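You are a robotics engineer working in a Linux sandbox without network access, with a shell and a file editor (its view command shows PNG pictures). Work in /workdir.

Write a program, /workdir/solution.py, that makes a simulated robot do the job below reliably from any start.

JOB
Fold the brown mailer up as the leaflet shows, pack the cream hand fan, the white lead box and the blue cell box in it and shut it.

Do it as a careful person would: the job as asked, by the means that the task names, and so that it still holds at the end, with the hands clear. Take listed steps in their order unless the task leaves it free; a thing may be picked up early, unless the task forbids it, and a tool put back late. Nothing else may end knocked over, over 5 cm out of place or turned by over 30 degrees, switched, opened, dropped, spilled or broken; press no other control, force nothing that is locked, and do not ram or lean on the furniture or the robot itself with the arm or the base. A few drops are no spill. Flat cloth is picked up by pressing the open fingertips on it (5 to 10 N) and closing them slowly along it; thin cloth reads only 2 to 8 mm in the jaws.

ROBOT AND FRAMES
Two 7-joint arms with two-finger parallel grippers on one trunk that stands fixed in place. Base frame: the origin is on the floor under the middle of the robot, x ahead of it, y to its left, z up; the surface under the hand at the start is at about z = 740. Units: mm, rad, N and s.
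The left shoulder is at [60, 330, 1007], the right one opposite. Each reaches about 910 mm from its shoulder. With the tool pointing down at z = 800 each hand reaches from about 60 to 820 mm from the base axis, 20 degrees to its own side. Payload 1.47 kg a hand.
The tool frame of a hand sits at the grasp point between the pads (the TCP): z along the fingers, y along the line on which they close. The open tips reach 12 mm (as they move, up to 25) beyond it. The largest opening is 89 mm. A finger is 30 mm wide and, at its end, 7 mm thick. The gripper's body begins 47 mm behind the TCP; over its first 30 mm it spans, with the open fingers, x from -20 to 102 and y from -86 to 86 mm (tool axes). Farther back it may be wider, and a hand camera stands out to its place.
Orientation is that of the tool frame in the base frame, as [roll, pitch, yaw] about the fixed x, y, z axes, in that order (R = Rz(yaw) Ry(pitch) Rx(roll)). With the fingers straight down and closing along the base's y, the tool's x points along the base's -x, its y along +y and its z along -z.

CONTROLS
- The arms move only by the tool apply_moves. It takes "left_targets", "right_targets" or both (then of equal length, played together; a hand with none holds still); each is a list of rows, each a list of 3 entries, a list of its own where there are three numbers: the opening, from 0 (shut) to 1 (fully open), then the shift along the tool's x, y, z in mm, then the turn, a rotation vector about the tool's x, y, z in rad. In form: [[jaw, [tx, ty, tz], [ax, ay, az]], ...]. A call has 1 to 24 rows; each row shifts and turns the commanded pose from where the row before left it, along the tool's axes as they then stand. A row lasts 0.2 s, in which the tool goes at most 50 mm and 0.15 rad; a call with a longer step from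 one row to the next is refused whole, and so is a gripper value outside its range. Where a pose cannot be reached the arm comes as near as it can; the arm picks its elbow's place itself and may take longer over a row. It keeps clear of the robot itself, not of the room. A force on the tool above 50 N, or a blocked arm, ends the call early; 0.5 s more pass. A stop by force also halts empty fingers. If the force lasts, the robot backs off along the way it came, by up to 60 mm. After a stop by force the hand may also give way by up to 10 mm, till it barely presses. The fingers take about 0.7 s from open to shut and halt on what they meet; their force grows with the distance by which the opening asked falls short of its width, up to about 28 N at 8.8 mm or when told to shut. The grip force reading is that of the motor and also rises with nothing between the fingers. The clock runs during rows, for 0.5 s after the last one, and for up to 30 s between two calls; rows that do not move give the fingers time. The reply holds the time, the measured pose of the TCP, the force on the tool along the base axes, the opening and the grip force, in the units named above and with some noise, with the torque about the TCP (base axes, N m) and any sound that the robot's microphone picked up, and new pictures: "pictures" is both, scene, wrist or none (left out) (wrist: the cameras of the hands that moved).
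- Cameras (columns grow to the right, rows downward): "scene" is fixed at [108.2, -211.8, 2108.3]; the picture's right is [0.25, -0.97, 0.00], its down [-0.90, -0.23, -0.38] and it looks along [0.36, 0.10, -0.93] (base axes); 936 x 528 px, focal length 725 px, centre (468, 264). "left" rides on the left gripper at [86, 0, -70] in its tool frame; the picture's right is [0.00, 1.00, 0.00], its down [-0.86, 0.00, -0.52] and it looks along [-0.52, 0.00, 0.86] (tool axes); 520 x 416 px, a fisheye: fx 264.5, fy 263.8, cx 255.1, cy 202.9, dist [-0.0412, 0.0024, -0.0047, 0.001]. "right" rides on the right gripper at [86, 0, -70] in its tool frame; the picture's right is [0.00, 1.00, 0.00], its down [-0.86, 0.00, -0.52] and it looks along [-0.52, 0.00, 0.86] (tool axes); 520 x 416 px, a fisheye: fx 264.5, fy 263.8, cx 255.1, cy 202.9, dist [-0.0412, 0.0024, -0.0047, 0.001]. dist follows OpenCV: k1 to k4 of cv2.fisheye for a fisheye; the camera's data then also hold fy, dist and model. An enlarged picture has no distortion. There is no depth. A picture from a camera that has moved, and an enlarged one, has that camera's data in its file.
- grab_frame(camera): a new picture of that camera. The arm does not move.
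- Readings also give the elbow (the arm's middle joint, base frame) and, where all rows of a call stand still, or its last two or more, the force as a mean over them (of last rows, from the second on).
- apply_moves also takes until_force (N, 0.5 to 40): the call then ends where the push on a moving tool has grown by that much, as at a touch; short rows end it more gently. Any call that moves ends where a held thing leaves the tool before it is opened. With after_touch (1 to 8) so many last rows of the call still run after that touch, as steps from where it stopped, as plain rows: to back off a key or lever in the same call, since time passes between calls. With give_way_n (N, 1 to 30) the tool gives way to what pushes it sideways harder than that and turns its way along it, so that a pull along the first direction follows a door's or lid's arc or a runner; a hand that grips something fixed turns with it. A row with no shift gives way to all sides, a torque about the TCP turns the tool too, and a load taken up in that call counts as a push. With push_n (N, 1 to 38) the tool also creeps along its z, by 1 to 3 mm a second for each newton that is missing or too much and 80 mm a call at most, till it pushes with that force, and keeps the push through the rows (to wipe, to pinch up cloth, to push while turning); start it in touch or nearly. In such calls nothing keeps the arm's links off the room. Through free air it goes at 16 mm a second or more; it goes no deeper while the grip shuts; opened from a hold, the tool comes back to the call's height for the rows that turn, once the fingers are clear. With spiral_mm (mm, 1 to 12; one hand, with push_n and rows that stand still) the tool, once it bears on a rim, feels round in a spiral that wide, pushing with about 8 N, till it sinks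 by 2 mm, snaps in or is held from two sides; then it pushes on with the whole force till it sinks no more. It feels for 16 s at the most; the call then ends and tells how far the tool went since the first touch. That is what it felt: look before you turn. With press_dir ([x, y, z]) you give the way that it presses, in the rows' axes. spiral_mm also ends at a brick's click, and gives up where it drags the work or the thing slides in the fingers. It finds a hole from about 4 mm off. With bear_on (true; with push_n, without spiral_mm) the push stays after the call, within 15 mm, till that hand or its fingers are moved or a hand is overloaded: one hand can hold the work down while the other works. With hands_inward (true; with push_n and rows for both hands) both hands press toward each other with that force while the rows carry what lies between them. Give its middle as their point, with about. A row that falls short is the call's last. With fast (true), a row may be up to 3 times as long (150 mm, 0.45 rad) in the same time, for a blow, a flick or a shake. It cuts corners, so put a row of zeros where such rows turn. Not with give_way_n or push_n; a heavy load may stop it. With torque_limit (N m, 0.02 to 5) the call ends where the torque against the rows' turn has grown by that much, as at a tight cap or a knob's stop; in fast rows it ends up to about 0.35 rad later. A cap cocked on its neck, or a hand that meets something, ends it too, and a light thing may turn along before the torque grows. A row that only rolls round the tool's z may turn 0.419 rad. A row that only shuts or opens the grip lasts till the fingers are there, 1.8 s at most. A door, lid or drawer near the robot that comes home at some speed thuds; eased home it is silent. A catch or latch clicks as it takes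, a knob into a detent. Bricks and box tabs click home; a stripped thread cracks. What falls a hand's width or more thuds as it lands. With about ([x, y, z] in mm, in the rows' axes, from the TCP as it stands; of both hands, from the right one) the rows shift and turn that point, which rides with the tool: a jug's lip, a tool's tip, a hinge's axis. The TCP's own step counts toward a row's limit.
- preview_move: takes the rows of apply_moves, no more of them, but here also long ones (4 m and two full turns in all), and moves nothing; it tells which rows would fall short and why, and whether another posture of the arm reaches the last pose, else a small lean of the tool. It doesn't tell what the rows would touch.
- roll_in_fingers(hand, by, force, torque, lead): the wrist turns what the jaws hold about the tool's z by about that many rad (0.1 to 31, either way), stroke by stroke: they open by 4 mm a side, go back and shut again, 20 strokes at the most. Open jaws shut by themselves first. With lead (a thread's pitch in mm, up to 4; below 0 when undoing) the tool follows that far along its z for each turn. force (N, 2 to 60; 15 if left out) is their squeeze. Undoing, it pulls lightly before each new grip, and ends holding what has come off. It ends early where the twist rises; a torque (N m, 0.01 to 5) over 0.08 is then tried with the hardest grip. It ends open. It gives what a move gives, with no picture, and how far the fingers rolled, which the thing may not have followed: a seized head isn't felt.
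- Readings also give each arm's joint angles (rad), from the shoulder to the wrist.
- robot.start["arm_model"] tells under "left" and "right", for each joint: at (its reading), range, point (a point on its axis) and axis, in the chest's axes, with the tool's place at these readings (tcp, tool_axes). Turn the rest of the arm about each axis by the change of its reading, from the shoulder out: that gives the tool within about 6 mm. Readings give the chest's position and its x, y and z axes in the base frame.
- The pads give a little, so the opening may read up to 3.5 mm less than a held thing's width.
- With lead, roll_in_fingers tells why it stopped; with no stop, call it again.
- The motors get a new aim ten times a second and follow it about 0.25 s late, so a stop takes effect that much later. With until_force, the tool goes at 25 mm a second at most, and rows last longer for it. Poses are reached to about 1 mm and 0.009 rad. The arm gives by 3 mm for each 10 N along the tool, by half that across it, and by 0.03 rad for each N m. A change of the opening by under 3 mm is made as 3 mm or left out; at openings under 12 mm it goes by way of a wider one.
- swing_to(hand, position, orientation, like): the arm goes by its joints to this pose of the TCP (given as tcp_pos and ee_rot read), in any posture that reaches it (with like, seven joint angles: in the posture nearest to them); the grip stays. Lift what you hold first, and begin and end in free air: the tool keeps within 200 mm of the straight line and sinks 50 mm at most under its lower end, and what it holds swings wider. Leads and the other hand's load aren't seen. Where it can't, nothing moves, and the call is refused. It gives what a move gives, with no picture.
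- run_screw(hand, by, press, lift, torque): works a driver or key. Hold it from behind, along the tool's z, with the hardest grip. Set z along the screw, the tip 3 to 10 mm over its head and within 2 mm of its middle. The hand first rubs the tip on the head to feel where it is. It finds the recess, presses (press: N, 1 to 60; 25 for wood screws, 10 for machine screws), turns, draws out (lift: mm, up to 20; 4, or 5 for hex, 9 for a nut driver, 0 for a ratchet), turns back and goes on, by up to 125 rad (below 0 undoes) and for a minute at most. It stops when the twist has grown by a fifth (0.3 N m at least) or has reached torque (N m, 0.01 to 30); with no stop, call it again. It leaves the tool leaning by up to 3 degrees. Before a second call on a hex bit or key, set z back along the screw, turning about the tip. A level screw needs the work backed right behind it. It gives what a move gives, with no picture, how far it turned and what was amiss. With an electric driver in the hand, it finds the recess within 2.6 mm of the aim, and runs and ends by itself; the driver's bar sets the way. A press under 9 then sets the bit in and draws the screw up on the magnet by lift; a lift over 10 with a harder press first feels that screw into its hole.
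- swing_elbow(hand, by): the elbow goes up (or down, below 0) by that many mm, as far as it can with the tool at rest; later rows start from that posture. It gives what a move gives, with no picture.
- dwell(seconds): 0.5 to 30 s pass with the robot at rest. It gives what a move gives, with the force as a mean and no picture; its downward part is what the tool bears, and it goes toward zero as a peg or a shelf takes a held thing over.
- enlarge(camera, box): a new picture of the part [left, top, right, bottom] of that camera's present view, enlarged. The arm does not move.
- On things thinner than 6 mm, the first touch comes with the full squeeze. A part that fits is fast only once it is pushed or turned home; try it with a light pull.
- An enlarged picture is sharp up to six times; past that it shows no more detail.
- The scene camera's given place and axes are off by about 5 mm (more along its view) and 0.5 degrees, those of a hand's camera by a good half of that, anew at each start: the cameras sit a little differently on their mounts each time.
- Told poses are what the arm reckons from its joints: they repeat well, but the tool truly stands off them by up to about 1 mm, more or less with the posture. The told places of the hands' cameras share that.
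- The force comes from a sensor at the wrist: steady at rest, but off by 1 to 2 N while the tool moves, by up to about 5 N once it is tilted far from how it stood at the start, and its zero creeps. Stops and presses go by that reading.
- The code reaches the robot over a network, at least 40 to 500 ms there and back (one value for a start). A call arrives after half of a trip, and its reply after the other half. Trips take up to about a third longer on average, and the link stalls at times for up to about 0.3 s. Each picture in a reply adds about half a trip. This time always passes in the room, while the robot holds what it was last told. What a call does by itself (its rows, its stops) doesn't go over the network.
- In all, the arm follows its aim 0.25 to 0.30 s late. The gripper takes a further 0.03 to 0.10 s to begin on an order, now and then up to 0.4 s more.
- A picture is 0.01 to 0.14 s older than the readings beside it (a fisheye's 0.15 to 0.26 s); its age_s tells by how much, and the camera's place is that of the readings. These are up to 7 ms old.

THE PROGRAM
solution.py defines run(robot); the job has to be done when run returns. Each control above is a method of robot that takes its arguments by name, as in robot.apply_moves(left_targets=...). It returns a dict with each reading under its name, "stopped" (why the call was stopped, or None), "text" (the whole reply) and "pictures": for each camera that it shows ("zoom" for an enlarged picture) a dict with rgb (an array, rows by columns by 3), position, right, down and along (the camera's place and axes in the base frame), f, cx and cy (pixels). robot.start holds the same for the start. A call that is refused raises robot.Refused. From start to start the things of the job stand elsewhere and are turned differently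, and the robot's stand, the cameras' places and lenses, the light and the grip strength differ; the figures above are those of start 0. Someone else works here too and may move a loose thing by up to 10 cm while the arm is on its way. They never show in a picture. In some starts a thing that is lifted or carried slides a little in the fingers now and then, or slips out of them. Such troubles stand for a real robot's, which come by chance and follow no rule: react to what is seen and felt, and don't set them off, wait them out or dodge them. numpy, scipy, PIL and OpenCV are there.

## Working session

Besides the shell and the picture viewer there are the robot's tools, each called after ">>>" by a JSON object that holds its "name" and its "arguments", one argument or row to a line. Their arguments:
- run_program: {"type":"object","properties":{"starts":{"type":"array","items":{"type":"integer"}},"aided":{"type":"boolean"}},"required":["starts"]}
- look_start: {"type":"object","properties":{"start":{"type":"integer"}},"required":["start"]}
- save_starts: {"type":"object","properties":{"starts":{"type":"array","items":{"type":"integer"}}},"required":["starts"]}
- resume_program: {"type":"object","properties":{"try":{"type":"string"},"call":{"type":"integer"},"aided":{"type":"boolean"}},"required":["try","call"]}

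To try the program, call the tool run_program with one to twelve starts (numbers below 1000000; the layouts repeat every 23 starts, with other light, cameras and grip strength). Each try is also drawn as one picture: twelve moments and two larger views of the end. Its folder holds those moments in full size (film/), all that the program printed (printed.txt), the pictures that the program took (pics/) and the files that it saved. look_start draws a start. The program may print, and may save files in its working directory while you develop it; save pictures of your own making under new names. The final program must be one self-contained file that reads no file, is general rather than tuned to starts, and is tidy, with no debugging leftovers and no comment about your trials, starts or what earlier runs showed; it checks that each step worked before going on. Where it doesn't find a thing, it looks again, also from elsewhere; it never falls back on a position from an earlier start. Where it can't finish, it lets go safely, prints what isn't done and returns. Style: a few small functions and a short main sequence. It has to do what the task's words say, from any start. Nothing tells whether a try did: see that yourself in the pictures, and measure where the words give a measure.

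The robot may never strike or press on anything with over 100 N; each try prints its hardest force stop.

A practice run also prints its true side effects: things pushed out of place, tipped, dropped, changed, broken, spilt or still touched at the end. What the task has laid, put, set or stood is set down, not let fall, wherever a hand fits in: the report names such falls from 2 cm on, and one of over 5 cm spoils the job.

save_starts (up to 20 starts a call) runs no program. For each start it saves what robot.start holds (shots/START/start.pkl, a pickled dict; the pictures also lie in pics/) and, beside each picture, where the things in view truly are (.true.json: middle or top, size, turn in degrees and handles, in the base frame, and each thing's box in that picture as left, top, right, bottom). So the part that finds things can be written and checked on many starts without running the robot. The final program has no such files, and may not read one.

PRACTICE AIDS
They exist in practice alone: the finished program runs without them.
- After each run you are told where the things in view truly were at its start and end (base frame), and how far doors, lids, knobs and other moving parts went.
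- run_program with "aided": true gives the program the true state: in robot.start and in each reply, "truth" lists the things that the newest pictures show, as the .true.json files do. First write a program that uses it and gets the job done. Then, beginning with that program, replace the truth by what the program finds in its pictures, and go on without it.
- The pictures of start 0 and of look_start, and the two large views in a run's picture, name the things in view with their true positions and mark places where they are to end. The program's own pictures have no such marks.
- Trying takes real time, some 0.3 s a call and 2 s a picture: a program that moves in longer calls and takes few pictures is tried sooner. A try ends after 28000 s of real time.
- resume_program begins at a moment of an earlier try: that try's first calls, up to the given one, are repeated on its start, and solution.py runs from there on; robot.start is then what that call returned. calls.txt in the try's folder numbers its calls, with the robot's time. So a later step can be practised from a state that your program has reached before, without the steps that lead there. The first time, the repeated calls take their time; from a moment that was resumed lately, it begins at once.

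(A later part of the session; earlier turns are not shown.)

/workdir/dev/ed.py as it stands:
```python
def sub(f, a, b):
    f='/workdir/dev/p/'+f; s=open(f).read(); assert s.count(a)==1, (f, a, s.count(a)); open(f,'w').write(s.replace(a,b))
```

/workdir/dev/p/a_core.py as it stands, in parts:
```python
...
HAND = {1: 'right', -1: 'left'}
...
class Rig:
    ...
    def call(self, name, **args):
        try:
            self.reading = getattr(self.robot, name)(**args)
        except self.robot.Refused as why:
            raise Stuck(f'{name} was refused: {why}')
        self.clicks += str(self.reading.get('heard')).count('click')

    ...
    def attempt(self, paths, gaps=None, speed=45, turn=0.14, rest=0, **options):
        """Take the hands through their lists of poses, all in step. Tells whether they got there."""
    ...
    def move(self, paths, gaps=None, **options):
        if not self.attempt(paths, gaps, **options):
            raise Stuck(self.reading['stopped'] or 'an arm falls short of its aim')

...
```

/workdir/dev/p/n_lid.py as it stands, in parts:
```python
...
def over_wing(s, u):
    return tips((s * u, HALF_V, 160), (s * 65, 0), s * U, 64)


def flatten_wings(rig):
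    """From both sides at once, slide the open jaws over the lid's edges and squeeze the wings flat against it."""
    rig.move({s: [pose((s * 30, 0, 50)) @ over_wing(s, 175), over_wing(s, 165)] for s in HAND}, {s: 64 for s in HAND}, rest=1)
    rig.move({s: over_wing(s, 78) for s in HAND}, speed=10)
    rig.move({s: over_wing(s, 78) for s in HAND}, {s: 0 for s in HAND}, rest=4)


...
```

>>> {"name": "run_program", "arguments": {
  "starts": [47,52,62],
  "aided": true
}}

```text
start 47: the program ran to its end; ended at 626 s after 298 calls; force stops 0; side effects: none; picture: runs/080_start47/film.png
truly, at the start (base frame, mm): brown mailer middle [350.0, 66.0, 741.0], turned -97.0 degrees; cream hand fan middle [414.0, 423.0, 761.0], turned -58.0 degrees; brown mailer inside top [354.0, 66.0, 743.0], turned -97.0 degrees; white lead box middle [612.0, -282.0, 750.0], turned -119.0 degrees; blue cell box middle [356.0, -295.0, 751.0], turned -147.0 degrees; brown mailer right back ear middle [440.0, -96.0, 741.0], turned to 0.0 degrees (shut 90.0, open 0.0); brown mailer right inner wall middle [322.0, -159.0, 741.0], turned to 0.0 degrees (shut 90.0, open 0.0); brown mailer right wall top middle [326.0, -122.0, 741.0], turned to 0.0 degrees (shut 90.0, open 0.0); brown mailer right outer wall middle [331.0, -85.0, 741.0], turned to 0.0 degrees (shut 90.0, open 0.0); brown mailer right lid wing middle [553.0, -93.0, 741.0], turned to 0.0 degrees (shut 90.0, open 0.0); brown mailer left back ear middle [476.0, 201.0, 741.0], turned to 0.0 degrees (shut 90.0, open 0.0); brown mailer left outer wall middle [368.0, 217.0, 741.0], turned to 0.0 degrees (shut 90.0, open 0.0); brown mailer back wall middle [459.0, 52.0, 741.0], turned to -0.0 degrees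 (shut 90.0, open 0.0); brown mailer left wall top middle [373.0, 254.0, 741.0], turned to 0.0 degrees (shut 90.0, open 0.0); brown mailer left inner wall middle [377.0, 291.0, 741.0], turned to 0.0 degrees (shut 90.0, open 0.0); brown mailer left lid wing middle [586.0, 171.0, 741.0], turned to 0.0 degrees (shut 90.0, open 0.0)
truly, at the end (base frame, mm): brown mailer middle [457.0, -4.0, 741.0], turned -91.0 degrees; cream hand fan middle [464.0, 7.0, 764.0], turned 31.0 degrees; white lead box middle [410.0, -52.0, 753.0], turned -91.0 degrees; brown mailer right wall top middle [455.0, -119.0, 810.0], turned to 86.6 degrees (shut 90.0, open 0.0); brown mailer left wall top middle [458.0, 112.0, 810.0], turned to 87.3 degrees (shut 90.0, open 0.0); brown mailer right lid wing middle [454.0, -109.0, 782.0], turned to 92.6 degrees (shut 90.0, open 0.0); brown mailer right outer wall middle [455.0, -122.0, 776.0], turned to 89.6 degrees (shut 90.0, open 0.0); brown mailer left outer wall middle [458.0, 115.0, 776.0], turned to 89.6 degrees (shut 90.0, open 0.0); brown mailer left lid wing middle [456.0, 99.0, 782.0], turned to 99.6 degrees (shut 90.0, open 0.0); brown mailer right inner wall middle [455.0, -115.0, 776.0], turned to 92.7 degrees (shut 90.0, open 0.0); brown mailer left inner wall middle [458.0, 108.0, 776.0], turned to 92.1 degrees (shut 90.0, open 0.0); brown mailer lid middle [457.0, -4.0, 808.0], turned to 90.2 degrees (shut 90.0, open 0.0); brown mailer tuck flap middle [383.0, -3.0, 776.0], turned to 89.4 degrees (shut 90.0, open 0.0); brown mailer front wall middle [379.0, -3.0, 775.0], turned to 89.1 degrees (shut 90.0, open 0.0); brown mailer back wall middle [532.0, -5.0, 776.0], turned to 91.0 degrees (shut 90.0, open 0.0)
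truly, parts that move: brown mailer right back ear turns from 90 (shut) to 0 (open) degrees: 0 at the start, -76.5 to 163.2 on the way, 89.7 at the end; brown mailer right inner wall turns from 90 (shut) to 0 (open) degrees: 0 at the start, 0 to 107.5 on the way, 92.7 at the end; brown mailer right wall top turns from 90 (shut) to 0 (open) degrees: 0 at the start, 0 to 98.8 on the way, 86.6 at the end; brown mailer right outer wall turns from 90 (shut) to 0 (open) degrees: 0 at the start, -0.2 to 90.1 on the way, 89.6 at the end; brown mailer right lid wing turns from 90 (shut) to 0 (open) degrees: 0 at the start, 0 to 172 on the way, 92.6 at the end; brown mailer left back ear turns from 90 (shut) to 0 (open) degrees: 0 at the start, -76.5 to 158.9 on the way, 89.7 at the end; brown mailer left outer wall turns from 90 (shut) to 0 (open) degrees: 0 at the start, -0.1 to 90.2 on the way, 89.6 at the end; brown mailer back wall turns from 90 (shut) to 0 (open) degrees: -0 at the start, -0 to 161.7 on the way, 91 at the end
['== lead the tuck flap in'] 792s real

start 52: the program ran to its end; ended at 617 s after 282 calls; force stops 0; side effects: none; picture: runs/080_start52/film.png
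truly, at the start (base frame, mm): brown mailer middle [530.0, -21.0, 741.0], turned -84.0 degrees; cream hand fan middle [668.0, 297.0, 761.0], turned -102.0 degrees; brown mailer inside top [534.0, -20.0, 743.0], turned -84.0 degrees; white lead box middle [662.0, -371.0, 750.0], turned 111.0 degrees; blue cell box middle [692.0, -220.0, 751.0], turned -122.0 degrees; brown mailer left front ear middle [407.0, 118.0, 741.0], turned to -0.0 degrees (shut 90.0, open 0.0); brown mailer left wall top middle [511.0, 168.0, 741.0], turned to 0.0 degrees (shut 90.0, open 0.0); brown mailer left outer wall middle [515.0, 131.0, 741.0], turned to 0.0 degrees (shut 90.0, open 0.0); brown mailer left inner wall middle [508.0, 205.0, 741.0], turned to 0.0 degrees (shut 90.0, open 0.0); brown mailer right front ear middle [436.0, -181.0, 741.0], turned to -0.0 degrees (shut 90.0, open 0.0); brown mailer right wall top middle [549.0, -210.0, 741.0], turned to 0.0 degrees (shut 90.0, open 0.0); brown mailer right outer wall middle [545.0, -172.0, 741.0], turned to 0.0 degrees (shut 90.0, open 0.0); brown mailer right inner wall middle [552.0, -246.0, 741.0], turned to 0.0 degrees (shut 90.0, open 0.0); brown mailer front wall middle [420.0, -32.0, 741.0], turned to 0.0 degrees (shut 90.0, open 0.0); brown mailer left back ear middle [624.0, 139.0, 741.0], turned to 0.0 degrees (shut 90.0, open 0.0); brown mailer back wall middle [640.0, -10.0, 741.0], turned to -0.0 degrees (shut 90.0, open 0.0)
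truly, at the end (base frame, mm): brown mailer middle [516.0, 1.0, 741.0], turned -92.0 degrees; cream hand fan middle [518.0, 11.0, 764.0], turned 31.0 degrees; white lead box middle [459.0, -46.0, 753.0], turned 88.0 degrees; blue cell box middle [509.0, -54.0, 754.0], turned 105.0 degrees; brown mailer right wall top middle [513.0, -114.0, 810.0], turned to 86.2 degrees (shut 90.0, open 0.0); brown mailer left wall top middle [519.0, 117.0, 810.0], turned to 88.1 degrees (shut 90.0, open 0.0); brown mailer right outer wall middle [513.0, -117.0, 776.0], turned to 89.6 degrees (shut 90.0, open 0.0); brown mailer right lid wing middle [512.0, -103.0, 782.0], turned to 95.9 degrees (shut 90.0, open 0.0); brown mailer left outer wall middle [519.0, 120.0, 776.0], turned to 89.6 degrees (shut 90.0, open 0.0); brown mailer right inner wall middle [513.0, -110.0, 776.0], turned to 93.2 degrees (shut 90.0, open 0.0); brown mailer left lid wing middle [517.0, 103.0, 782.0], turned to 101.9 degrees (shut 90.0, open 0.0); brown mailer left inner wall middle [519.0, 113.0, 776.0], turned to 91.3 degrees (shut 90.0, open 0.0); brown mailer lid middle [516.0, 1.0, 808.0], turned to 90.4 degrees (shut 90.0, open 0.0); brown mailer tuck flap middle [442.0, 3.0, 775.0], turned to 89.2 degrees (shut 90.0, open 0.0); brown mailer front wall middle [439.0, 3.0, 775.0], turned to 89.2 degrees (shut 90.0, open 0.0); brown mailer back wall middle [592.0, -1.0, 776.0], turned to 91.0 degrees (shut 90.0, open 0.0)
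truly, parts that move: brown mailer left front ear turns from 90 (shut) to 0 (open) degrees: -0 at the start, -16.2 to 159.5 on the way, 89.6 at the end; brown mailer left wall top turns from 90 (shut) to 0 (open) degrees: 0 at the start, 0 to 99.1 on the way, 88.1 at the end; brown mailer left outer wall turns from 90 (shut) to 0 (open) degrees: 0 at the start, -0.1 to 90.2 on the way, 89.6 at the end; brown mailer left inner wall turns from 90 (shut) to 0 (open) degrees: 0 at the start, 0 to 105.6 on the way, 91.3 at the end; brown mailer right front ear turns from 90 (shut) to 0 (open) degrees: -0 at the start, -16.2 to 157.6 on the way, 89.6 at the end; brown mailer right wall top turns from 90 (shut) to 0 (open) degrees: 0 at the start, 0 to 98.7 on the way, 86.2 at the end; brown mailer right outer wall turns from 90 (shut) to 0 (open) degrees: 0 at the start, 0 to 90.1 on the way, 89.6 at the end; brown mailer right inner wall turns from 90 (shut) to 0 (open) degrees: 0 at the start, 0 to 108.1 on the way, 93.2 at the end
Trouble in trying to bend the tuck flap in: stopped in row 1 (right hand): the held thing left the tool; the commanded pose is now the measured one
['== lead the tuck flap in'] 804s real

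start 62: the program ran to its end; ended at 703 s after 283 calls; force stops 0; side effects: none; picture: runs/080_start62/film.png
truly, at the start (base frame, mm): brown mailer middle [440.0, 95.0, 741.0], turned -102.0 degrees; cream hand fan middle [562.0, 361.0, 761.0], turned -107.0 degrees; brown mailer inside top [444.0, 94.0, 743.0], turned -102.0 degrees; white lead box middle [523.0, -210.0, 750.0], turned -137.0 degrees; blue cell box middle [418.0, -308.0, 751.0], turned -57.0 degrees; brown mailer right back ear middle [515.0, -75.0, 741.0], turned to 0.0 degrees (shut 90.0, open 0.0); brown mailer right inner wall middle [392.0, -126.0, 741.0], turned to 0.0 degrees (shut 90.0, open 0.0); brown mailer right wall top middle [399.0, -90.0, 741.0], turned to 0.0 degrees (shut 90.0, open 0.0); brown mailer right outer wall middle [407.0, -54.0, 741.0], turned to 0.0 degrees (shut 90.0, open 0.0); brown mailer right lid wing middle [628.0, -82.0, 741.0], turned to 0.0 degrees (shut 90.0, open 0.0); brown mailer right front ear middle [301.0, -28.0, 741.0], turned to -0.0 degrees (shut 90.0, open 0.0); brown mailer back wall middle [548.0, 72.0, 741.0], turned to -0.0 degrees (shut 90.0, open 0.0); brown mailer left outer wall middle [472.0, 244.0, 741.0], turned to 0.0 degrees (shut 90.0, open 0.0); brown mailer front wall middle [332.0, 119.0, 741.0], turned to 0.0 degrees (shut 90.0, open 0.0); brown mailer left front ear middle [365.0, 265.0, 741.0], turned to -0.0 degrees (shut 90.0, open 0.0); brown mailer left wall top middle [480.0, 281.0, 741.0], turned to 0.0 degrees (shut 90.0, open 0.0)
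truly, at the end (base frame, mm): brown mailer middle [447.0, 8.0, 741.0], turned -91.0 degrees; brown mailer inside top [451.0, 7.0, 743.0], turned -91.0 degrees; white lead box middle [397.0, -41.0, 753.0], turned 89.0 degrees; brown mailer right wall top middle [446.0, -108.0, 810.0], turned to 86.7 degrees (shut 90.0, open 0.0); brown mailer left wall top middle [448.0, 123.0, 810.0], turned to 86.6 degrees (shut 90.0, open 0.0); brown mailer right lid wing middle [445.0, -97.0, 782.0], turned to 94.7 degrees (shut 90.0, open 0.0); brown mailer right outer wall middle [446.0, -111.0, 776.0], turned to 89.6 degrees (shut 90.0, open 0.0); brown mailer left outer wall middle [448.0, 126.0, 776.0], turned to 89.6 degrees (shut 90.0, open 0.0); brown mailer left lid wing middle [447.0, 111.0, 782.0], turned to 98.9 degrees (shut 90.0, open 0.0); brown mailer right inner wall middle [446.0, -104.0, 776.0], turned to 92.7 degrees (shut 90.0, open 0.0); brown mailer left inner wall middle [448.0, 119.0, 776.0], turned to 92.7 degrees (shut 90.0, open 0.0); brown mailer lid middle [448.0, 8.0, 808.0], turned to 90.3 degrees (shut 90.0, open 0.0); brown mailer tuck flap middle [373.0, 8.0, 776.0], turned to 89.4 degrees (shut 90.0, open 0.0); brown mailer front wall middle [370.0, 8.0, 775.0], turned to 89.2 degrees (shut 90.0, open 0.0); brown mailer back wall middle [523.0, 7.0, 776.0], turned to 90.9 degrees (shut 90.0, open 0.0)
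truly, parts that move: brown mailer right back ear turns from 90 (shut) to 0 (open) degrees: 0 at the start, -75.8 to 164.6 on the way, 89.7 at the end; brown mailer right inner wall turns from 90 (shut) to 0 (open) degrees: 0 at the start, 0 to 107.9 on the way, 92.7 at the end; brown mailer right wall top turns from 90 (shut) to 0 (open) degrees: 0 at the start, 0 to 98.9 on the way, 86.7 at the end; brown mailer right outer wall turns from 90 (shut) to 0 (open) degrees: 0 at the start, -0.1 to 90.1 on the way, 89.6 at the end; brown mailer right lid wing turns from 90 (shut) to 0 (open) degrees: 0 at the start, 0 to 172 on the way, 94.7 at the end; brown mailer right front ear turns from 90 (shut) to 0 (open) degrees: -0 at the start, -17.4 to 158.2 on the way, 89.6 at the end; brown mailer back wall turns from 90 (shut) to 0 (open) degrees: -0 at the start, -0 to 161.4 on the way, 90.9 at the end; brown mailer left outer wall turns from 90 (shut) to 0 (open) degrees: 0 at the start, -0.1 to 90.2 on the way, 89.6 at the end
['== lead the tuck flap in'] 857s real
```

```bash
cd /workdir; dev/lg 080 "==|slid|left the tool|set down|lid top|limit|reach" 120 | tr '\n' ';' | sed 's/###/\n###/g; s/stopped in row//g'
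```

```text
### 080_start47;set down 0.458;set down 1.34;set down 0.24;== raise the front wall;== raise the back wall;78 t150 slide:749 l[-59 -76  42] F[1 1 1] g3 r[243 -46 310] F[0 0 0] g89;slid 8.7;112 t230 slide:749 l[-60 -74  42] F[0 0 3] g3 r[243 -45 311] F[0 0 0] g89;== turn the right ears in;== turn the left ears in;== fold the right side;slid 0.975;== fold the left side;slid 0.3;== cream hand fan;set down 5.65;== white lead box;set down 4.36;== blue cell box;set down 4.54;== bend the wings in;== bend the tuck flap in;== lead the tuck flap in;lid top -0.175;
### 080_start52;set down -0.042;set down 0.94;== raise the front wall;== raise the back wall;58 t121 slide:749 l[-59 -77  42] F[0 0 1] g3 r[244 -44 310] F[-1  0  0] g89;slid 0.45;== turn the right ears in;== turn the left ears in;== fold the right side;slid 0.375;== fold the left side;slid 0.2;== cream hand fan;set down 5.35;== white lead box;set down 1.46;== blue cell box;set down 5.74;== bend the wings in;== bend the tuck flap in;232 t526 flatten_wings:914 l[-72  76 159] F[0 0 2] g8 r[ 73  76 157] F[0 1 0] g8 !!  1 (right hand): the h;== bend the tuck flap in;== lead the tuck flap in;lid top 0.125;
### 080_start62;set down -0.042;set down 0.239;set down 0.14;== raise the front wall;== raise the back wall;67 t156 slide:749 l[-60 -77  43] F[0 0 3] g3 r[244 -47 310] F[1 0 0] g89;slid 0.925;== turn the right ears in;== turn the left ears in;== fold the right side;slid 0.6;== fold the left side;slid 0.15;== cream hand fan;set down 4.05;== white lead box;set down 3.06;== blue cell box;209 t536 carry:591 r[161  -4 101] F[ 1 -1  0] g0 !!  10 (right hand): the held thing left the tool; the co;set down 5.64;== bend the wings in;== bend the tuck flap in;== lead the tuck flap in;lid top 0.125;
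```

```bash
cd /workdir; python3 - <<'EOF'
import sys; sys.path.insert(0,'dev')
from ed import sub
sub('n_lid.py', "    rig.move({s: over_wing(s, 78) for s in HAND}, {s: 0 for s in HAND}, rest=4)\n", "    rig.attempt({s: over_wing(s, 78) for s in HAND}, {s: 0 for s in HAND})\n    rig.call('dwell', seconds=1)\n")
EOF
dev/rp; cat > dev/gist <<'EOF'
#!/bin/bash
# gist RUN : slips, retries and stops of each try of a run
for d in /workdir/runs/$1_*; do echo -n "$(basename $d): "; grep -E "^==|^slid|left the tool|^set down|^lid top|its limit|out of reach|refused" $d/log.txt | sed -E 's/^== (raise the|turn the|fold the|bend the|lead the)? ?//; s/ears in/ears/; s/^[0-9]+ t[0-9]+ ([a-z_]+):[0-9]+ (.*)!! stopped in row ([0-9]+).*left the tool.*/[SLIP \1 row \3 \2]/; s/^([0-9]+) t[0-9]+ ([a-z_]+):.*out of reach.*/[reach \1 \2]/; s/^([0-9]+) t[0-9]+ ([a-z_]+):.*its limit.*/[LIMIT \1 \2]/; s/set down (-?[0-9]+).*/d\1/; s/slid (-?[0-9]+).*/s\1/; s/ F\[[^]]*\]//g; s/ (wall|in)$//' | tr '\n' ';'; echo; done
EOF
chmod +x dev/gist
```

```text
REPLAY = None
```

>>> {"name": "run_program", "arguments": {
  "starts": [46,49,55,57,63,65],
  "aided": true
}}

```text
start 46: the program ran to its end; ended at 610 s after 258 calls; force stops 0; side effects: none; picture: runs/081_start46/film.png
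truly, at the start (base frame, mm): brown mailer middle [495.0, -150.0, 741.0], turned -64.0 degrees; cream hand fan middle [517.0, 300.0, 761.0], turned -126.0 degrees; brown mailer inside top [499.0, -148.0, 743.0], turned -64.0 degrees; white lead box middle [481.0, -487.0, 750.0], turned -179.0 degrees; blue cell box middle [610.0, -476.0, 751.0], turned -173.0 degrees; brown mailer left wall top middle [412.0, 21.0, 741.0], turned to 0.0 degrees (shut 90.0, open 0.0); brown mailer left outer wall middle [428.0, -13.0, 741.0], turned to 0.0 degrees (shut 90.0, open 0.0); brown mailer left back ear middle [528.0, 33.0, 741.0], turned to 0.0 degrees (shut 90.0, open 0.0); brown mailer left inner wall middle [396.0, 54.0, 741.0], turned to 0.0 degrees (shut 90.0, open 0.0); brown mailer left front ear middle [331.0, -63.0, 741.0], turned to -0.0 degrees (shut 90.0, open 0.0); brown mailer right front ear middle [463.0, -332.0, 741.0], turned to -0.0 degrees (shut 90.0, open 0.0); brown mailer left lid wing middle [636.0, 67.0, 741.0], turned to 0.0 degrees (shut 90.0, open 0.0); brown mailer back wall middle [595.0, -101.0, 741.0], turned to -0.0 degrees (shut 90.0, open 0.0); brown mailer front wall middle [396.0, -198.0, 741.0], turned to 0.0 degrees (shut 90.0, open 0.0); brown mailer right outer wall middle [562.0, -287.0, 741.0], turned to 0.0 degrees (shut 90.0, open 0.0); brown mailer right wall top middle [579.0, -320.0, 741.0], turned to 0.0 degrees (shut 90.0, open 0.0)
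truly, at the end (base frame, mm): brown mailer middle [454.0, -1.0, 741.0], turned -91.0 degrees; cream hand fan middle [457.0, 9.0, 764.0], turned 34.0 degrees; brown mailer inside top [458.0, -1.0, 743.0], turned -91.0 degrees; brown mailer left wall top middle [456.0, 114.0, 810.0], turned to 86.6 degrees (shut 90.0, open 0.0); brown mailer right wall top middle [451.0, -116.0, 810.0], turned to 87.2 degrees (shut 90.0, open 0.0); brown mailer left outer wall middle [456.0, 117.0, 776.0], turned to 89.6 degrees (shut 90.0, open 0.0); brown mailer left lid wing middle [454.0, 100.0, 782.0], turned to 102.3 degrees (shut 90.0, open 0.0); brown mailer left inner wall middle [456.0, 110.0, 776.0], turned to 92.8 degrees (shut 90.0, open 0.0); brown mailer right outer wall middle [451.0, -120.0, 776.0], turned to 89.6 degrees (shut 90.0, open 0.0); brown mailer right lid wing middle [450.0, -105.0, 782.0], turned to 96.3 degrees (shut 90.0, open 0.0); brown mailer right inner wall middle [452.0, -113.0, 776.0], turned to 92.2 degrees (shut 90.0, open 0.0); brown mailer left back ear middle [497.0, 113.0, 774.0], turned to 89.7 degrees (shut 90.0, open 0.0); brown mailer lid middle [454.0, -1.0, 807.0], turned to 90.5 degrees (shut 90.0, open 0.0); brown mailer front wall middle [377.0, 0.0, 775.0], turned to 89.2 degrees (shut 90.0, open 0.0); brown mailer tuck flap middle [380.0, 0.0, 775.0], turned to 89.1 degrees (shut 90.0, open 0.0); brown mailer back wall middle [529.0, -3.0, 776.0], turned to 91.1 degrees (shut 90.0, open 0.0)
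truly, parts that move: brown mailer left wall top turns from 90 (shut) to 0 (open) degrees: 0 at the start, 0 to 99 on the way, 86.6 at the end; brown mailer left outer wall turns from 90 (shut) to 0 (open) degrees: 0 at the start, -0.1 to 90.1 on the way, 89.6 at the end; brown mailer left back ear turns from 90 (shut) to 0 (open) degrees: 0 at the start, -74.4 to 158.5 on the way, 89.7 at the end; brown mailer left inner wall turns from 90 (shut) to 0 (open) degrees: 0 at the start, 0 to 108.2 on the way, 92.8 at the end; brown mailer left front ear turns from 90 (shut) to 0 (open) degrees: -0 at the start, -13.2 to 158.5 on the way, 89.6 at the end; brown mailer right front ear turns from 90 (shut) to 0 (open) degrees: -0 at the start, -13.2 to 156.7 on the way, 89.6 at the end; brown mailer left lid wing turns from 90 (shut) to 0 (open) degrees: 0 at the start, -1 to 172 on the way, 102.3 at the end; brown mailer back wall turns from 90 (shut) to 0 (open) degrees: -0 at the start, -0.2 to 161 on the way, 91.1 at the end
['== lead the tuck flap in'] 870s real

start 49: the program ran to its end; ended at 701 s after 309 calls; force stops 1, the hardest at 50 N; side effects: none; picture: runs/081_start49/film.png
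truly, at the start (base frame, mm): brown mailer middle [428.0, -12.0, 741.0], turned -78.0 degrees; cream hand fan middle [591.0, 342.0, 761.0], turned -105.0 degrees; brown mailer inside top [432.0, -11.0, 743.0], turned -78.0 degrees; white lead box middle [666.0, -202.0, 750.0], turned 45.0 degrees; blue cell box middle [502.0, -318.0, 751.0], turned -153.0 degrees; brown mailer right inner wall middle [476.0, -233.0, 741.0], turned to 0.0 degrees (shut 90.0, open 0.0); brown mailer right wall top middle [468.0, -197.0, 741.0], turned to 0.0 degrees (shut 90.0, open 0.0); brown mailer right outer wall middle [461.0, -161.0, 741.0], turned to 0.0 degrees (shut 90.0, open 0.0); brown mailer right back ear middle [567.0, -135.0, 741.0], turned to 0.0 degrees (shut 90.0, open 0.0); brown mailer right front ear middle [353.0, -181.0, 741.0], turned to -0.0 degrees (shut 90.0, open 0.0); brown mailer left wall top middle [388.0, 174.0, 741.0], turned to 0.0 degrees (shut 90.0, open 0.0); brown mailer left outer wall middle [396.0, 137.0, 741.0], turned to 0.0 degrees (shut 90.0, open 0.0); brown mailer left inner wall middle [381.0, 210.0, 741.0], turned to 0.0 degrees (shut 90.0, open 0.0); brown mailer left back ear middle [504.0, 158.0, 741.0], turned to 0.0 degrees (shut 90.0, open 0.0); brown mailer right lid wing middle [673.0, -95.0, 741.0], turned to 0.0 degrees (shut 90.0, open 0.0); brown mailer left front ear middle [290.0, 112.0, 741.0], turned to -0.0 degrees (shut 90.0, open 0.0)
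truly, at the end (base frame, mm): brown mailer middle [451.0, -6.0, 741.0], turned -89.0 degrees; cream hand fan middle [454.0, 5.0, 764.0], turned 32.0 degrees; white lead box middle [398.0, -51.0, 753.0], turned -90.0 degrees; blue cell box middle [445.0, -59.0, 754.0], turned 109.0 degrees; brown mailer right wall top middle [452.0, -121.0, 810.0], turned to 87.4 degrees (shut 90.0, open 0.0); brown mailer left wall top middle [450.0, 109.0, 810.0], turned to 86.1 degrees (shut 90.0, open 0.0); brown mailer right outer wall middle [452.0, -124.0, 776.0], turned to 89.6 degrees (shut 90.0, open 0.0); brown mailer right lid wing middle [450.0, -110.0, 782.0], turned to 96.0 degrees (shut 90.0, open 0.0); brown mailer left outer wall middle [450.0, 113.0, 776.0], turned to 89.6 degrees (shut 90.0, open 0.0); brown mailer left lid wing middle [449.0, 97.0, 782.0], turned to 99.3 degrees (shut 90.0, open 0.0); brown mailer right inner wall middle [452.0, -117.0, 776.0], turned to 92.0 degrees (shut 90.0, open 0.0); brown mailer left inner wall middle [450.0, 106.0, 776.0], turned to 93.2 degrees (shut 90.0, open 0.0); brown mailer lid middle [451.0, -6.0, 808.0], turned to 90.2 degrees (shut 90.0, open 0.0); brown mailer tuck flap middle [377.0, -6.0, 776.0], turned to 89.4 degrees (shut 90.0, open 0.0); brown mailer front wall middle [374.0, -7.0, 775.0], turned to 89.3 degrees (shut 90.0, open 0.0); brown mailer back wall middle [527.0, -5.0, 776.0], turned to 91.0 degrees (shut 90.0, open 0.0)
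truly, parts that move: brown mailer right inner wall turns from 90 (shut) to 0 (open) degrees: 0 at the start, 0 to 107.7 on the way, 92 at the end; brown mailer right wall top turns from 90 (shut) to 0 (open) degrees: 0 at the start, 0 to 98.8 on the way, 87.4 at the end; brown mailer right outer wall turns from 90 (shut) to 0 (open) degrees: 0 at the start, -0.1 to 90 on the way, 89.6 at the end; brown mailer right back ear turns from 90 (shut) to 0 (open) degrees: 0 at the start, -75.8 to 164.5 on the way, 89.7 at the end; brown mailer right front ear turns from 90 (shut) to 0 (open) degrees: -0 at the start, -16.3 to 158.1 on the way, 89.6 at the end; brown mailer left wall top turns from 90 (shut) to 0 (open) degrees: 0 at the start, 0 to 99.1 on the way, 86.1 at the end; brown mailer left outer wall turns from 90 (shut) to 0 (open) degrees: 0 at the start, -0.1 to 90.1 on the way, 89.6 at the end; brown mailer left inner wall turns from 90 (shut) to 0 (open) degrees: 0 at the start, 0 to 108.2 on the way, 93.2 at the end
Trouble in trying to raise the back wall: stopped in row 10 (left hand): the force on the tool passed its limit at 50 N (the readings are from after the stop); the commanded pose is now the measured one
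['== lead the tuck flap in'] 991s real

start 55: the program ran to its end; ended at 678 s after 290 calls; force stops 0; side effects: none; picture: runs/081_start55/film.png
truly, at the start (base frame, mm): brown mailer middle [416.0, 52.0, 741.0], turned -85.0 degrees; cream hand fan middle [602.0, 395.0, 761.0], turned -81.0 degrees; brown mailer inside top [420.0, 52.0, 743.0], turned -85.0 degrees; white lead box middle [567.0, -196.0, 750.0], turned -133.0 degrees; blue cell box middle [682.0, -169.0, 751.0], turned -70.0 degrees; brown mailer left inner wall middle [394.0, 278.0, 741.0], turned to 0.0 degrees (shut 90.0, open 0.0); brown mailer left wall top middle [398.0, 241.0, 741.0], turned to 0.0 degrees (shut 90.0, open 0.0); brown mailer left outer wall middle [401.0, 204.0, 741.0], turned to 0.0 degrees (shut 90.0, open 0.0); brown mailer left back ear middle [510.0, 212.0, 741.0], turned to 0.0 degrees (shut 90.0, open 0.0); brown mailer left front ear middle [293.0, 191.0, 741.0], turned to -0.0 degrees (shut 90.0, open 0.0); brown mailer left lid wing middle [624.0, 205.0, 741.0], turned to 0.0 degrees (shut 90.0, open 0.0); brown mailer back wall middle [526.0, 63.0, 741.0], turned to -0.0 degrees (shut 90.0, open 0.0); brown mailer front wall middle [306.0, 41.0, 741.0], turned to 0.0 degrees (shut 90.0, open 0.0); brown mailer lid middle [634.0, 73.0, 741.0], turned to -0.0 degrees (shut 90.0, open 0.0)
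truly, at the end (base frame, mm): brown mailer middle [456.0, 3.0, 741.0], turned -89.0 degrees; cream hand fan middle [460.0, 13.0, 764.0], turned 36.0 degrees; brown mailer inside top [460.0, 3.0, 743.0], turned -89.0 degrees; white lead box middle [406.0, -42.0, 753.0], turned 91.0 degrees; blue cell box middle [452.0, -47.0, 754.0], turned -70.0 degrees; brown mailer right wall top middle [458.0, -112.0, 810.0], turned to 86.4 degrees (shut 90.0, open 0.0); brown mailer left wall top middle [453.0, 118.0, 810.0], turned to 88.9 degrees (shut 90.0, open 0.0); brown mailer right outer wall middle [458.0, -116.0, 776.0], turned to 89.6 degrees (shut 90.0, open 0.0); brown mailer right lid wing middle [457.0, -101.0, 782.0], turned to 96.4 degrees (shut 90.0, open 0.0); brown mailer left outer wall middle [453.0, 121.0, 776.0], turned to 89.6 degrees (shut 90.0, open 0.0); brown mailer right inner wall middle [458.0, -108.0, 776.0], turned to 93.0 degrees (shut 90.0, open 0.0); brown mailer left lid wing middle [452.0, 105.0, 782.0], turned to 101.9 degrees (shut 90.0, open 0.0); brown mailer left inner wall middle [453.0, 114.0, 776.0], turned to 90.5 degrees (shut 90.0, open 0.0); brown mailer lid middle [456.0, 3.0, 807.0], turned to 90.6 degrees (shut 90.0, open 0.0); brown mailer front wall middle [379.0, 1.0, 775.0], turned to 89.3 degrees (shut 90.0, open 0.0); brown mailer tuck flap middle [382.0, 1.0, 775.0], turned to 89.0 degrees (shut 90.0, open 0.0)
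truly, parts that move: brown mailer left inner wall turns from 90 (shut) to 0 (open) degrees: 0 at the start, 0 to 107.6 on the way, 90.5 at the end; brown mailer left wall top turns from 90 (shut) to 0 (open) degrees: 0 at the start, 0 to 99 on the way, 88.9 at the end; brown mailer left outer wall turns from 90 (shut) to 0 (open) degrees: 0 at the start, -0.1 to 90.1 on the way, 89.6 at the end; brown mailer left back ear turns from 90 (shut) to 0 (open) degrees: 0 at the start, -73.5 to 157.2 on the way, 89.7 at the end; brown mailer left front ear turns from 90 (shut) to 0 (open) degrees: -0 at the start, -19.5 to 158.6 on the way, 89.6 at the end; brown mailer left lid wing turns from 90 (shut) to 0 (open) degrees: 0 at the start, 0 to 172 on the way, 101.9 at the end; brown mailer back wall turns from 90 (shut) to 0 (open) degrees: -0 at the start, -0 to 160.8 on the way, 91.1 at the end; brown mailer front wall turns from 90 (shut) to 0 (open) degrees: 0 at the start, 0 to 144 on the way, 89.3 at the end
['== lead the tuck flap in'] 926s real

start 57: the program ran to its end; ended at 753 s after 286 calls; force stops 0; side effects: none; picture: runs/081_start57/film.png
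truly, at the start (base frame, mm): brown mailer middle [477.0, -23.0, 741.0], turned -93.0 degrees; cream hand fan middle [625.0, 345.0, 761.0], turned -114.0 degrees; brown mailer inside top [481.0, -23.0, 743.0], turned -93.0 degrees; white lead box middle [497.0, -381.0, 750.0], turned 171.0 degrees; blue cell box middle [651.0, -290.0, 751.0], turned 18.0 degrees; brown mailer left wall top middle [487.0, 167.0, 741.0], turned to 0.0 degrees (shut 90.0, open 0.0); brown mailer left inner wall middle [489.0, 204.0, 741.0], turned to 0.0 degrees (shut 90.0, open 0.0); brown mailer left outer wall middle [485.0, 130.0, 741.0], turned to 0.0 degrees (shut 90.0, open 0.0); brown mailer left back ear middle [594.0, 121.0, 741.0], turned to 0.0 degrees (shut 90.0, open 0.0); brown mailer left front ear middle [376.0, 133.0, 741.0], turned to -0.0 degrees (shut 90.0, open 0.0); brown mailer left lid wing middle [706.0, 98.0, 741.0], turned to 0.0 degrees (shut 90.0, open 0.0); brown mailer back wall middle [588.0, -29.0, 741.0], turned to -0.0 degrees (shut 90.0, open 0.0); brown mailer right inner wall middle [465.0, -249.0, 741.0], turned to 0.0 degrees (shut 90.0, open 0.0); brown mailer right wall top middle [467.0, -212.0, 741.0], turned to 0.0 degrees (shut 90.0, open 0.0); brown mailer right front ear middle [360.0, -167.0, 741.0], turned to -0.0 degrees (shut 90.0, open 0.0); brown mailer right outer wall middle [469.0, -175.0, 741.0], turned to 0.0 degrees (shut 90.0, open 0.0)
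truly, at the end (base frame, mm): brown mailer middle [450.0, -1.0, 741.0], turned -91.0 degrees; brown mailer inside top [454.0, -1.0, 743.0], turned -91.0 degrees; blue cell box middle [445.0, -53.0, 754.0], turned -72.0 degrees; brown mailer left wall top middle [452.0, 114.0, 810.0], turned to 87.6 degrees (shut 90.0, open 0.0); brown mailer right wall top middle [449.0, -116.0, 810.0], turned to 87.9 degrees (shut 90.0, open 0.0); brown mailer left outer wall middle [452.0, 118.0, 776.0], turned to 89.6 degrees (shut 90.0, open 0.0); brown mailer left lid wing middle [450.0, 103.0, 782.0], turned to 97.3 degrees (shut 90.0, open 0.0); brown mailer right outer wall middle [449.0, -119.0, 776.0], turned to 89.6 degrees (shut 90.0, open 0.0); brown mailer right lid wing middle [448.0, -104.0, 782.0], turned to 97.9 degrees (shut 90.0, open 0.0); brown mailer left inner wall middle [452.0, 111.0, 776.0], turned to 91.8 degrees (shut 90.0, open 0.0); brown mailer right inner wall middle [449.0, -112.0, 776.0], turned to 91.5 degrees (shut 90.0, open 0.0); brown mailer left back ear middle [493.0, 114.0, 774.0], turned to 89.7 degrees (shut 90.0, open 0.0); brown mailer lid middle [451.0, -1.0, 808.0], turned to 90.1 degrees (shut 90.0, open 0.0); brown mailer tuck flap middle [377.0, 0.0, 776.0], turned to 89.5 degrees (shut 90.0, open 0.0); brown mailer front wall middle [374.0, 0.0, 775.0], turned to 89.2 degrees (shut 90.0, open 0.0); brown mailer back wall middle [526.0, -2.0, 776.0], turned to 91.0 degrees (shut 90.0, open 0.0)
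truly, parts that move: brown mailer left wall top turns from 90 (shut) to 0 (open) degrees: 0 at the start, 0 to 99 on the way, 87.6 at the end; brown mailer left inner wall turns from 90 (shut) to 0 (open) degrees: 0 at the start, 0 to 106.8 on the way, 91.8 at the end; brown mailer left outer wall turns from 90 (shut) to 0 (open) degrees: 0 at the start, -0.1 to 90.2 on the way, 89.6 at the end; brown mailer left back ear turns from 90 (shut) to 0 (open) degrees: 0 at the start, -73.9 to 158.5 on the way, 89.7 at the end; brown mailer left front ear turns from 90 (shut) to 0 (open) degrees: -0 at the start, -16.1 to 158.7 on the way, 89.6 at the end; brown mailer left lid wing turns from 90 (shut) to 0 (open) degrees: 0 at the start, 0 to 172 on the way, 97.3 at the end; brown mailer back wall turns from 90 (shut) to 0 (open) degrees: -0 at the start, -0.3 to 160.9 on the way, 91 at the end; brown mailer right inner wall turns from 90 (shut) to 0 (open) degrees: 0 at the start, 0 to 107.7 on the way, 91.5 at the end
['== lead the tuck flap in'] 1030s real

start 63: the program ran to its end; ended at 665 s after 280 calls; force stops 0; side effects: none; picture: runs/081_start63/film.png
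truly, at the start (base frame, mm): brown mailer middle [493.0, 33.0, 741.0], turned -98.0 degrees; cream hand fan middle [606.0, 447.0, 761.0], turned -129.0 degrees; brown mailer inside top [497.0, 32.0, 743.0], turned -98.0 degrees; white lead box middle [469.0, -301.0, 750.0], turned 133.0 degrees; blue cell box middle [625.0, -226.0, 751.0], turned 153.0 degrees; brown mailer left front ear middle [406.0, 197.0, 741.0], turned to -0.0 degrees (shut 90.0, open 0.0); brown mailer left outer wall middle [515.0, 184.0, 741.0], turned to 0.0 degrees (shut 90.0, open 0.0); brown mailer left wall top middle [520.0, 221.0, 741.0], turned to 0.0 degrees (shut 90.0, open 0.0); brown mailer front wall middle [384.0, 48.0, 741.0], turned to 0.0 degrees (shut 90.0, open 0.0); brown mailer left inner wall middle [525.0, 257.0, 741.0], turned to 0.0 degrees (shut 90.0, open 0.0); brown mailer right inner wall middle [461.0, -192.0, 741.0], turned to 0.0 degrees (shut 90.0, open 0.0); brown mailer right wall top middle [467.0, -155.0, 741.0], turned to 0.0 degrees (shut 90.0, open 0.0); brown mailer left back ear middle [623.0, 166.0, 741.0], turned to 0.0 degrees (shut 90.0, open 0.0); brown mailer right outer wall middle [472.0, -118.0, 741.0], turned to 0.0 degrees (shut 90.0, open 0.0); brown mailer right front ear middle [364.0, -100.0, 741.0], turned to -0.0 degrees (shut 90.0, open 0.0); brown mailer back wall middle [603.0, 17.0, 741.0], turned to -0.0 degrees (shut 90.0, open 0.0)
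truly, at the end (base frame, mm): brown mailer middle [445.0, 4.0, 741.0], turned -89.0 degrees; cream hand fan middle [446.0, 17.0, 764.0], turned 37.0 degrees; white lead box middle [390.0, -47.0, 753.0], turned 91.0 degrees; blue cell box middle [439.0, -49.0, 754.0], turned 109.0 degrees; brown mailer left wall top middle [443.0, 119.0, 810.0], turned to 86.7 degrees (shut 90.0, open 0.0); brown mailer right wall top middle [447.0, -111.0, 810.0], turned to 86.9 degrees (shut 90.0, open 0.0); brown mailer left lid wing middle [442.0, 107.0, 785.0], turned to 100.0 degrees (shut 90.0, open 0.0); brown mailer right lid wing middle [445.0, -100.0, 785.0], turned to 96.4 degrees (shut 90.0, open 0.0); brown mailer left outer wall middle [443.0, 123.0, 776.0], turned to 89.6 degrees (shut 90.0, open 0.0); brown mailer right outer wall middle [447.0, -114.0, 776.0], turned to 89.6 degrees (shut 90.0, open 0.0); brown mailer left inner wall middle [443.0, 116.0, 776.0], turned to 92.7 degrees (shut 90.0, open 0.0); brown mailer right inner wall middle [447.0, -107.0, 776.0], turned to 92.4 degrees (shut 90.0, open 0.0); brown mailer lid middle [446.0, 4.0, 810.0], turned to 89.2 degrees (shut 90.0, open 0.0); brown mailer tuck flap middle [371.0, 3.0, 780.0], turned to 90.4 degrees (shut 90.0, open 0.0); brown mailer front wall middle [368.0, 3.0, 775.0], turned to 89.2 degrees (shut 90.0, open 0.0); brown mailer back wall middle [521.0, 6.0, 776.0], turned to 90.3 degrees (shut 90.0, open 0.0)
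truly, parts that move: brown mailer left front ear turns from 90 (shut) to 0 (open) degrees: -0 at the start, -18.6 to 159.4 on the way, 89.6 at the end; brown mailer left outer wall turns from 90 (shut) to 0 (open) degrees: 0 at the start, -0.1 to 90.2 on the way, 89.6 at the end; brown mailer left wall top turns from 90 (shut) to 0 (open) degrees: 0 at the start, 0 to 99 on the way, 86.7 at the end; brown mailer front wall turns from 90 (shut) to 0 (open) degrees: 0 at the start, 0 to 143.7 on the way, 89.2 at the end; brown mailer left inner wall turns from 90 (shut) to 0 (open) degrees: 0 at the start, 0 to 108.6 on the way, 92.7 at the end; brown mailer right inner wall turns from 90 (shut) to 0 (open) degrees: 0 at the start, 0 to 107.3 on the way, 92.4 at the end; brown mailer right wall top turns from 90 (shut) to 0 (open) degrees: 0 at the start, 0 to 99.1 on the way, 86.9 at the end; brown mailer left back ear turns from 90 (shut) to 0 (open) degrees: 0 at the start, -75.6 to 157.5 on the way, 89.6 at the end
['== lead the tuck flap in'] 952s real

start 65: the program ran to its end; ended at 606 s after 290 calls; force stops 0; side effects: none; picture: runs/081_start65/film.png
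truly, at the start (base frame, mm): brown mailer middle [505.0, -117.0, 741.0], turned -77.0 degrees; cream hand fan middle [553.0, 300.0, 761.0], turned -57.0 degrees; brown mailer inside top [509.0, -116.0, 743.0], turned -77.0 degrees; white lead box middle [466.0, -455.0, 750.0], turned 144.0 degrees; blue cell box middle [762.0, -303.0, 751.0], turned -65.0 degrees; brown mailer left inner wall middle [454.0, 104.0, 741.0], turned to 0.0 degrees (shut 90.0, open 0.0); brown mailer left wall top middle [462.0, 68.0, 741.0], turned to 0.0 degrees (shut 90.0, open 0.0); brown mailer left outer wall middle [470.0, 31.0, 741.0], turned to 0.0 degrees (shut 90.0, open 0.0); brown mailer left front ear middle [365.0, 4.0, 741.0], turned to -0.0 degrees (shut 90.0, open 0.0); brown mailer left back ear middle [578.0, 53.0, 741.0], turned to 0.0 degrees (shut 90.0, open 0.0); brown mailer right inner wall middle [556.0, -338.0, 741.0], turned to 0.0 degrees (shut 90.0, open 0.0); brown mailer right wall top middle [548.0, -302.0, 741.0], turned to 0.0 degrees (shut 90.0, open 0.0); brown mailer right front ear middle [432.0, -288.0, 741.0], turned to -0.0 degrees (shut 90.0, open 0.0); brown mailer right outer wall middle [539.0, -266.0, 741.0], turned to 0.0 degrees (shut 90.0, open 0.0); brown mailer right back ear middle [645.0, -239.0, 741.0], turned to 0.0 degrees (shut 90.0, open 0.0); brown mailer left lid wing middle [691.0, 62.0, 741.0], turned to 0.0 degrees (shut 90.0, open 0.0)
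truly, at the end (base frame, mm): brown mailer middle [454.0, 5.0, 741.0], turned -89.0 degrees; cream hand fan middle [461.0, 13.0, 764.0], turned 34.0 degrees; white lead box middle [408.0, -46.0, 753.0], turned 93.0 degrees; blue cell box middle [450.0, -47.0, 754.0], turned -70.0 degrees; brown mailer left wall top middle [451.0, 120.0, 810.0], turned to 87.0 degrees (shut 90.0, open 0.0); brown mailer right wall top middle [456.0, -111.0, 810.0], turned to 86.4 degrees (shut 90.0, open 0.0); brown mailer left outer wall middle [451.0, 123.0, 776.0], turned to 89.6 degrees (shut 90.0, open 0.0); brown mailer right outer wall middle [456.0, -114.0, 776.0], turned to 89.6 degrees (shut 90.0, open 0.0); brown mailer right lid wing middle [455.0, -100.0, 782.0], turned to 95.1 degrees (shut 90.0, open 0.0); brown mailer left lid wing middle [450.0, 106.0, 782.0], turned to 102.9 degrees (shut 90.0, open 0.0); brown mailer left inner wall middle [451.0, 116.0, 776.0], turned to 92.4 degrees (shut 90.0, open 0.0); brown mailer right inner wall middle [456.0, -107.0, 776.0], turned to 92.9 degrees (shut 90.0, open 0.0); brown mailer lid middle [454.0, 5.0, 807.0], turned to 90.6 degrees (shut 90.0, open 0.0); brown mailer front wall middle [377.0, 3.0, 775.0], turned to 89.2 degrees (shut 90.0, open 0.0); brown mailer tuck flap middle [380.0, 3.0, 774.0], turned to 89.0 degrees (shut 90.0, open 0.0); brown mailer back wall middle [529.0, 6.0, 776.0], turned to 91.1 degrees (shut 90.0, open 0.0)
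truly, parts that move: brown mailer left inner wall turns from 90 (shut) to 0 (open) degrees: 0 at the start, 0 to 107 on the way, 92.4 at the end; brown mailer left wall top turns from 90 (shut) to 0 (open) degrees: 0 at the start, 0 to 99 on the way, 87 at the end; brown mailer left outer wall turns from 90 (shut) to 0 (open) degrees: 0 at the start, -0.1 to 90.1 on the way, 89.6 at the end; brown mailer left front ear turns from 90 (shut) to 0 (open) degrees: -0 at the start, -15.4 to 158.2 on the way, 89.6 at the end; brown mailer left back ear turns from 90 (shut) to 0 (open) degrees: 0 at the start, -74.1 to 157.1 on the way, 89.7 at the end; brown mailer right inner wall turns from 90 (shut) to 0 (open) degrees: 0 at the start, 0 to 107.8 on the way, 92.9 at the end; brown mailer right wall top turns from 90 (shut) to 0 (open) degrees: 0 at the start, 0 to 98.8 on the way, 86.4 at the end; brown mailer right front ear turns from 90 (shut) to 0 (open) degrees: -0 at the start, -15.4 to 157.1 on the way, 89.6 at the end
['== lead the tuck flap in'] 869s real
```

```bash
cd /workdir; dev/gist 081
```

```text
081_start46: d0;front;back;s0;right ears;left ears;right side;s0;left side;s0;cream hand fan;d9;white lead box;d7;blue cell box;d0;wings;tuck flap;tuck flap;lid top -0.275;
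081_start49: d-0;d0;d-0;front;back;s0;[LIMIT 90 raise_lid];back;s-0;right ears;left ears;right side;s0;left side;s0;cream hand fan;d5;white lead box;d3;blue cell box;d4;wings;tuck flap;tuck flap;lid top 0.125;
081_start55: d1;d-0;front;back;s1;right ears;left ears;right side;s0;left side;s0;cream hand fan;d6;white lead box;d4;blue cell box;d1;wings;tuck flap;tuck flap;lid top -0.475;
081_start57: d0;d0;front;back;s0;right ears;left ears;right side;s0;left side;s0;cream hand fan;d5;white lead box;d3;blue cell box;d3;wings;tuck flap;tuck flap;lid top -1.58;
081_start63: d0;d-0;front;back;s0;right ears;left ears;right side;s0;left side;s0;cream hand fan;d6;white lead box;d3;blue cell box;d-0;wings;tuck flap;tuck flap;lid top 4.32;
081_start65: d0;d-2;front;back;s0;right ears;left ears;right side;s0;left side;s0;cream hand fan;[SLIP carry row 4 l[-343   63   96] g0 ];d10;white lead box;d5;blue cell box;d1;wings;tuck flap;tuck flap;lid top -0.575;
```

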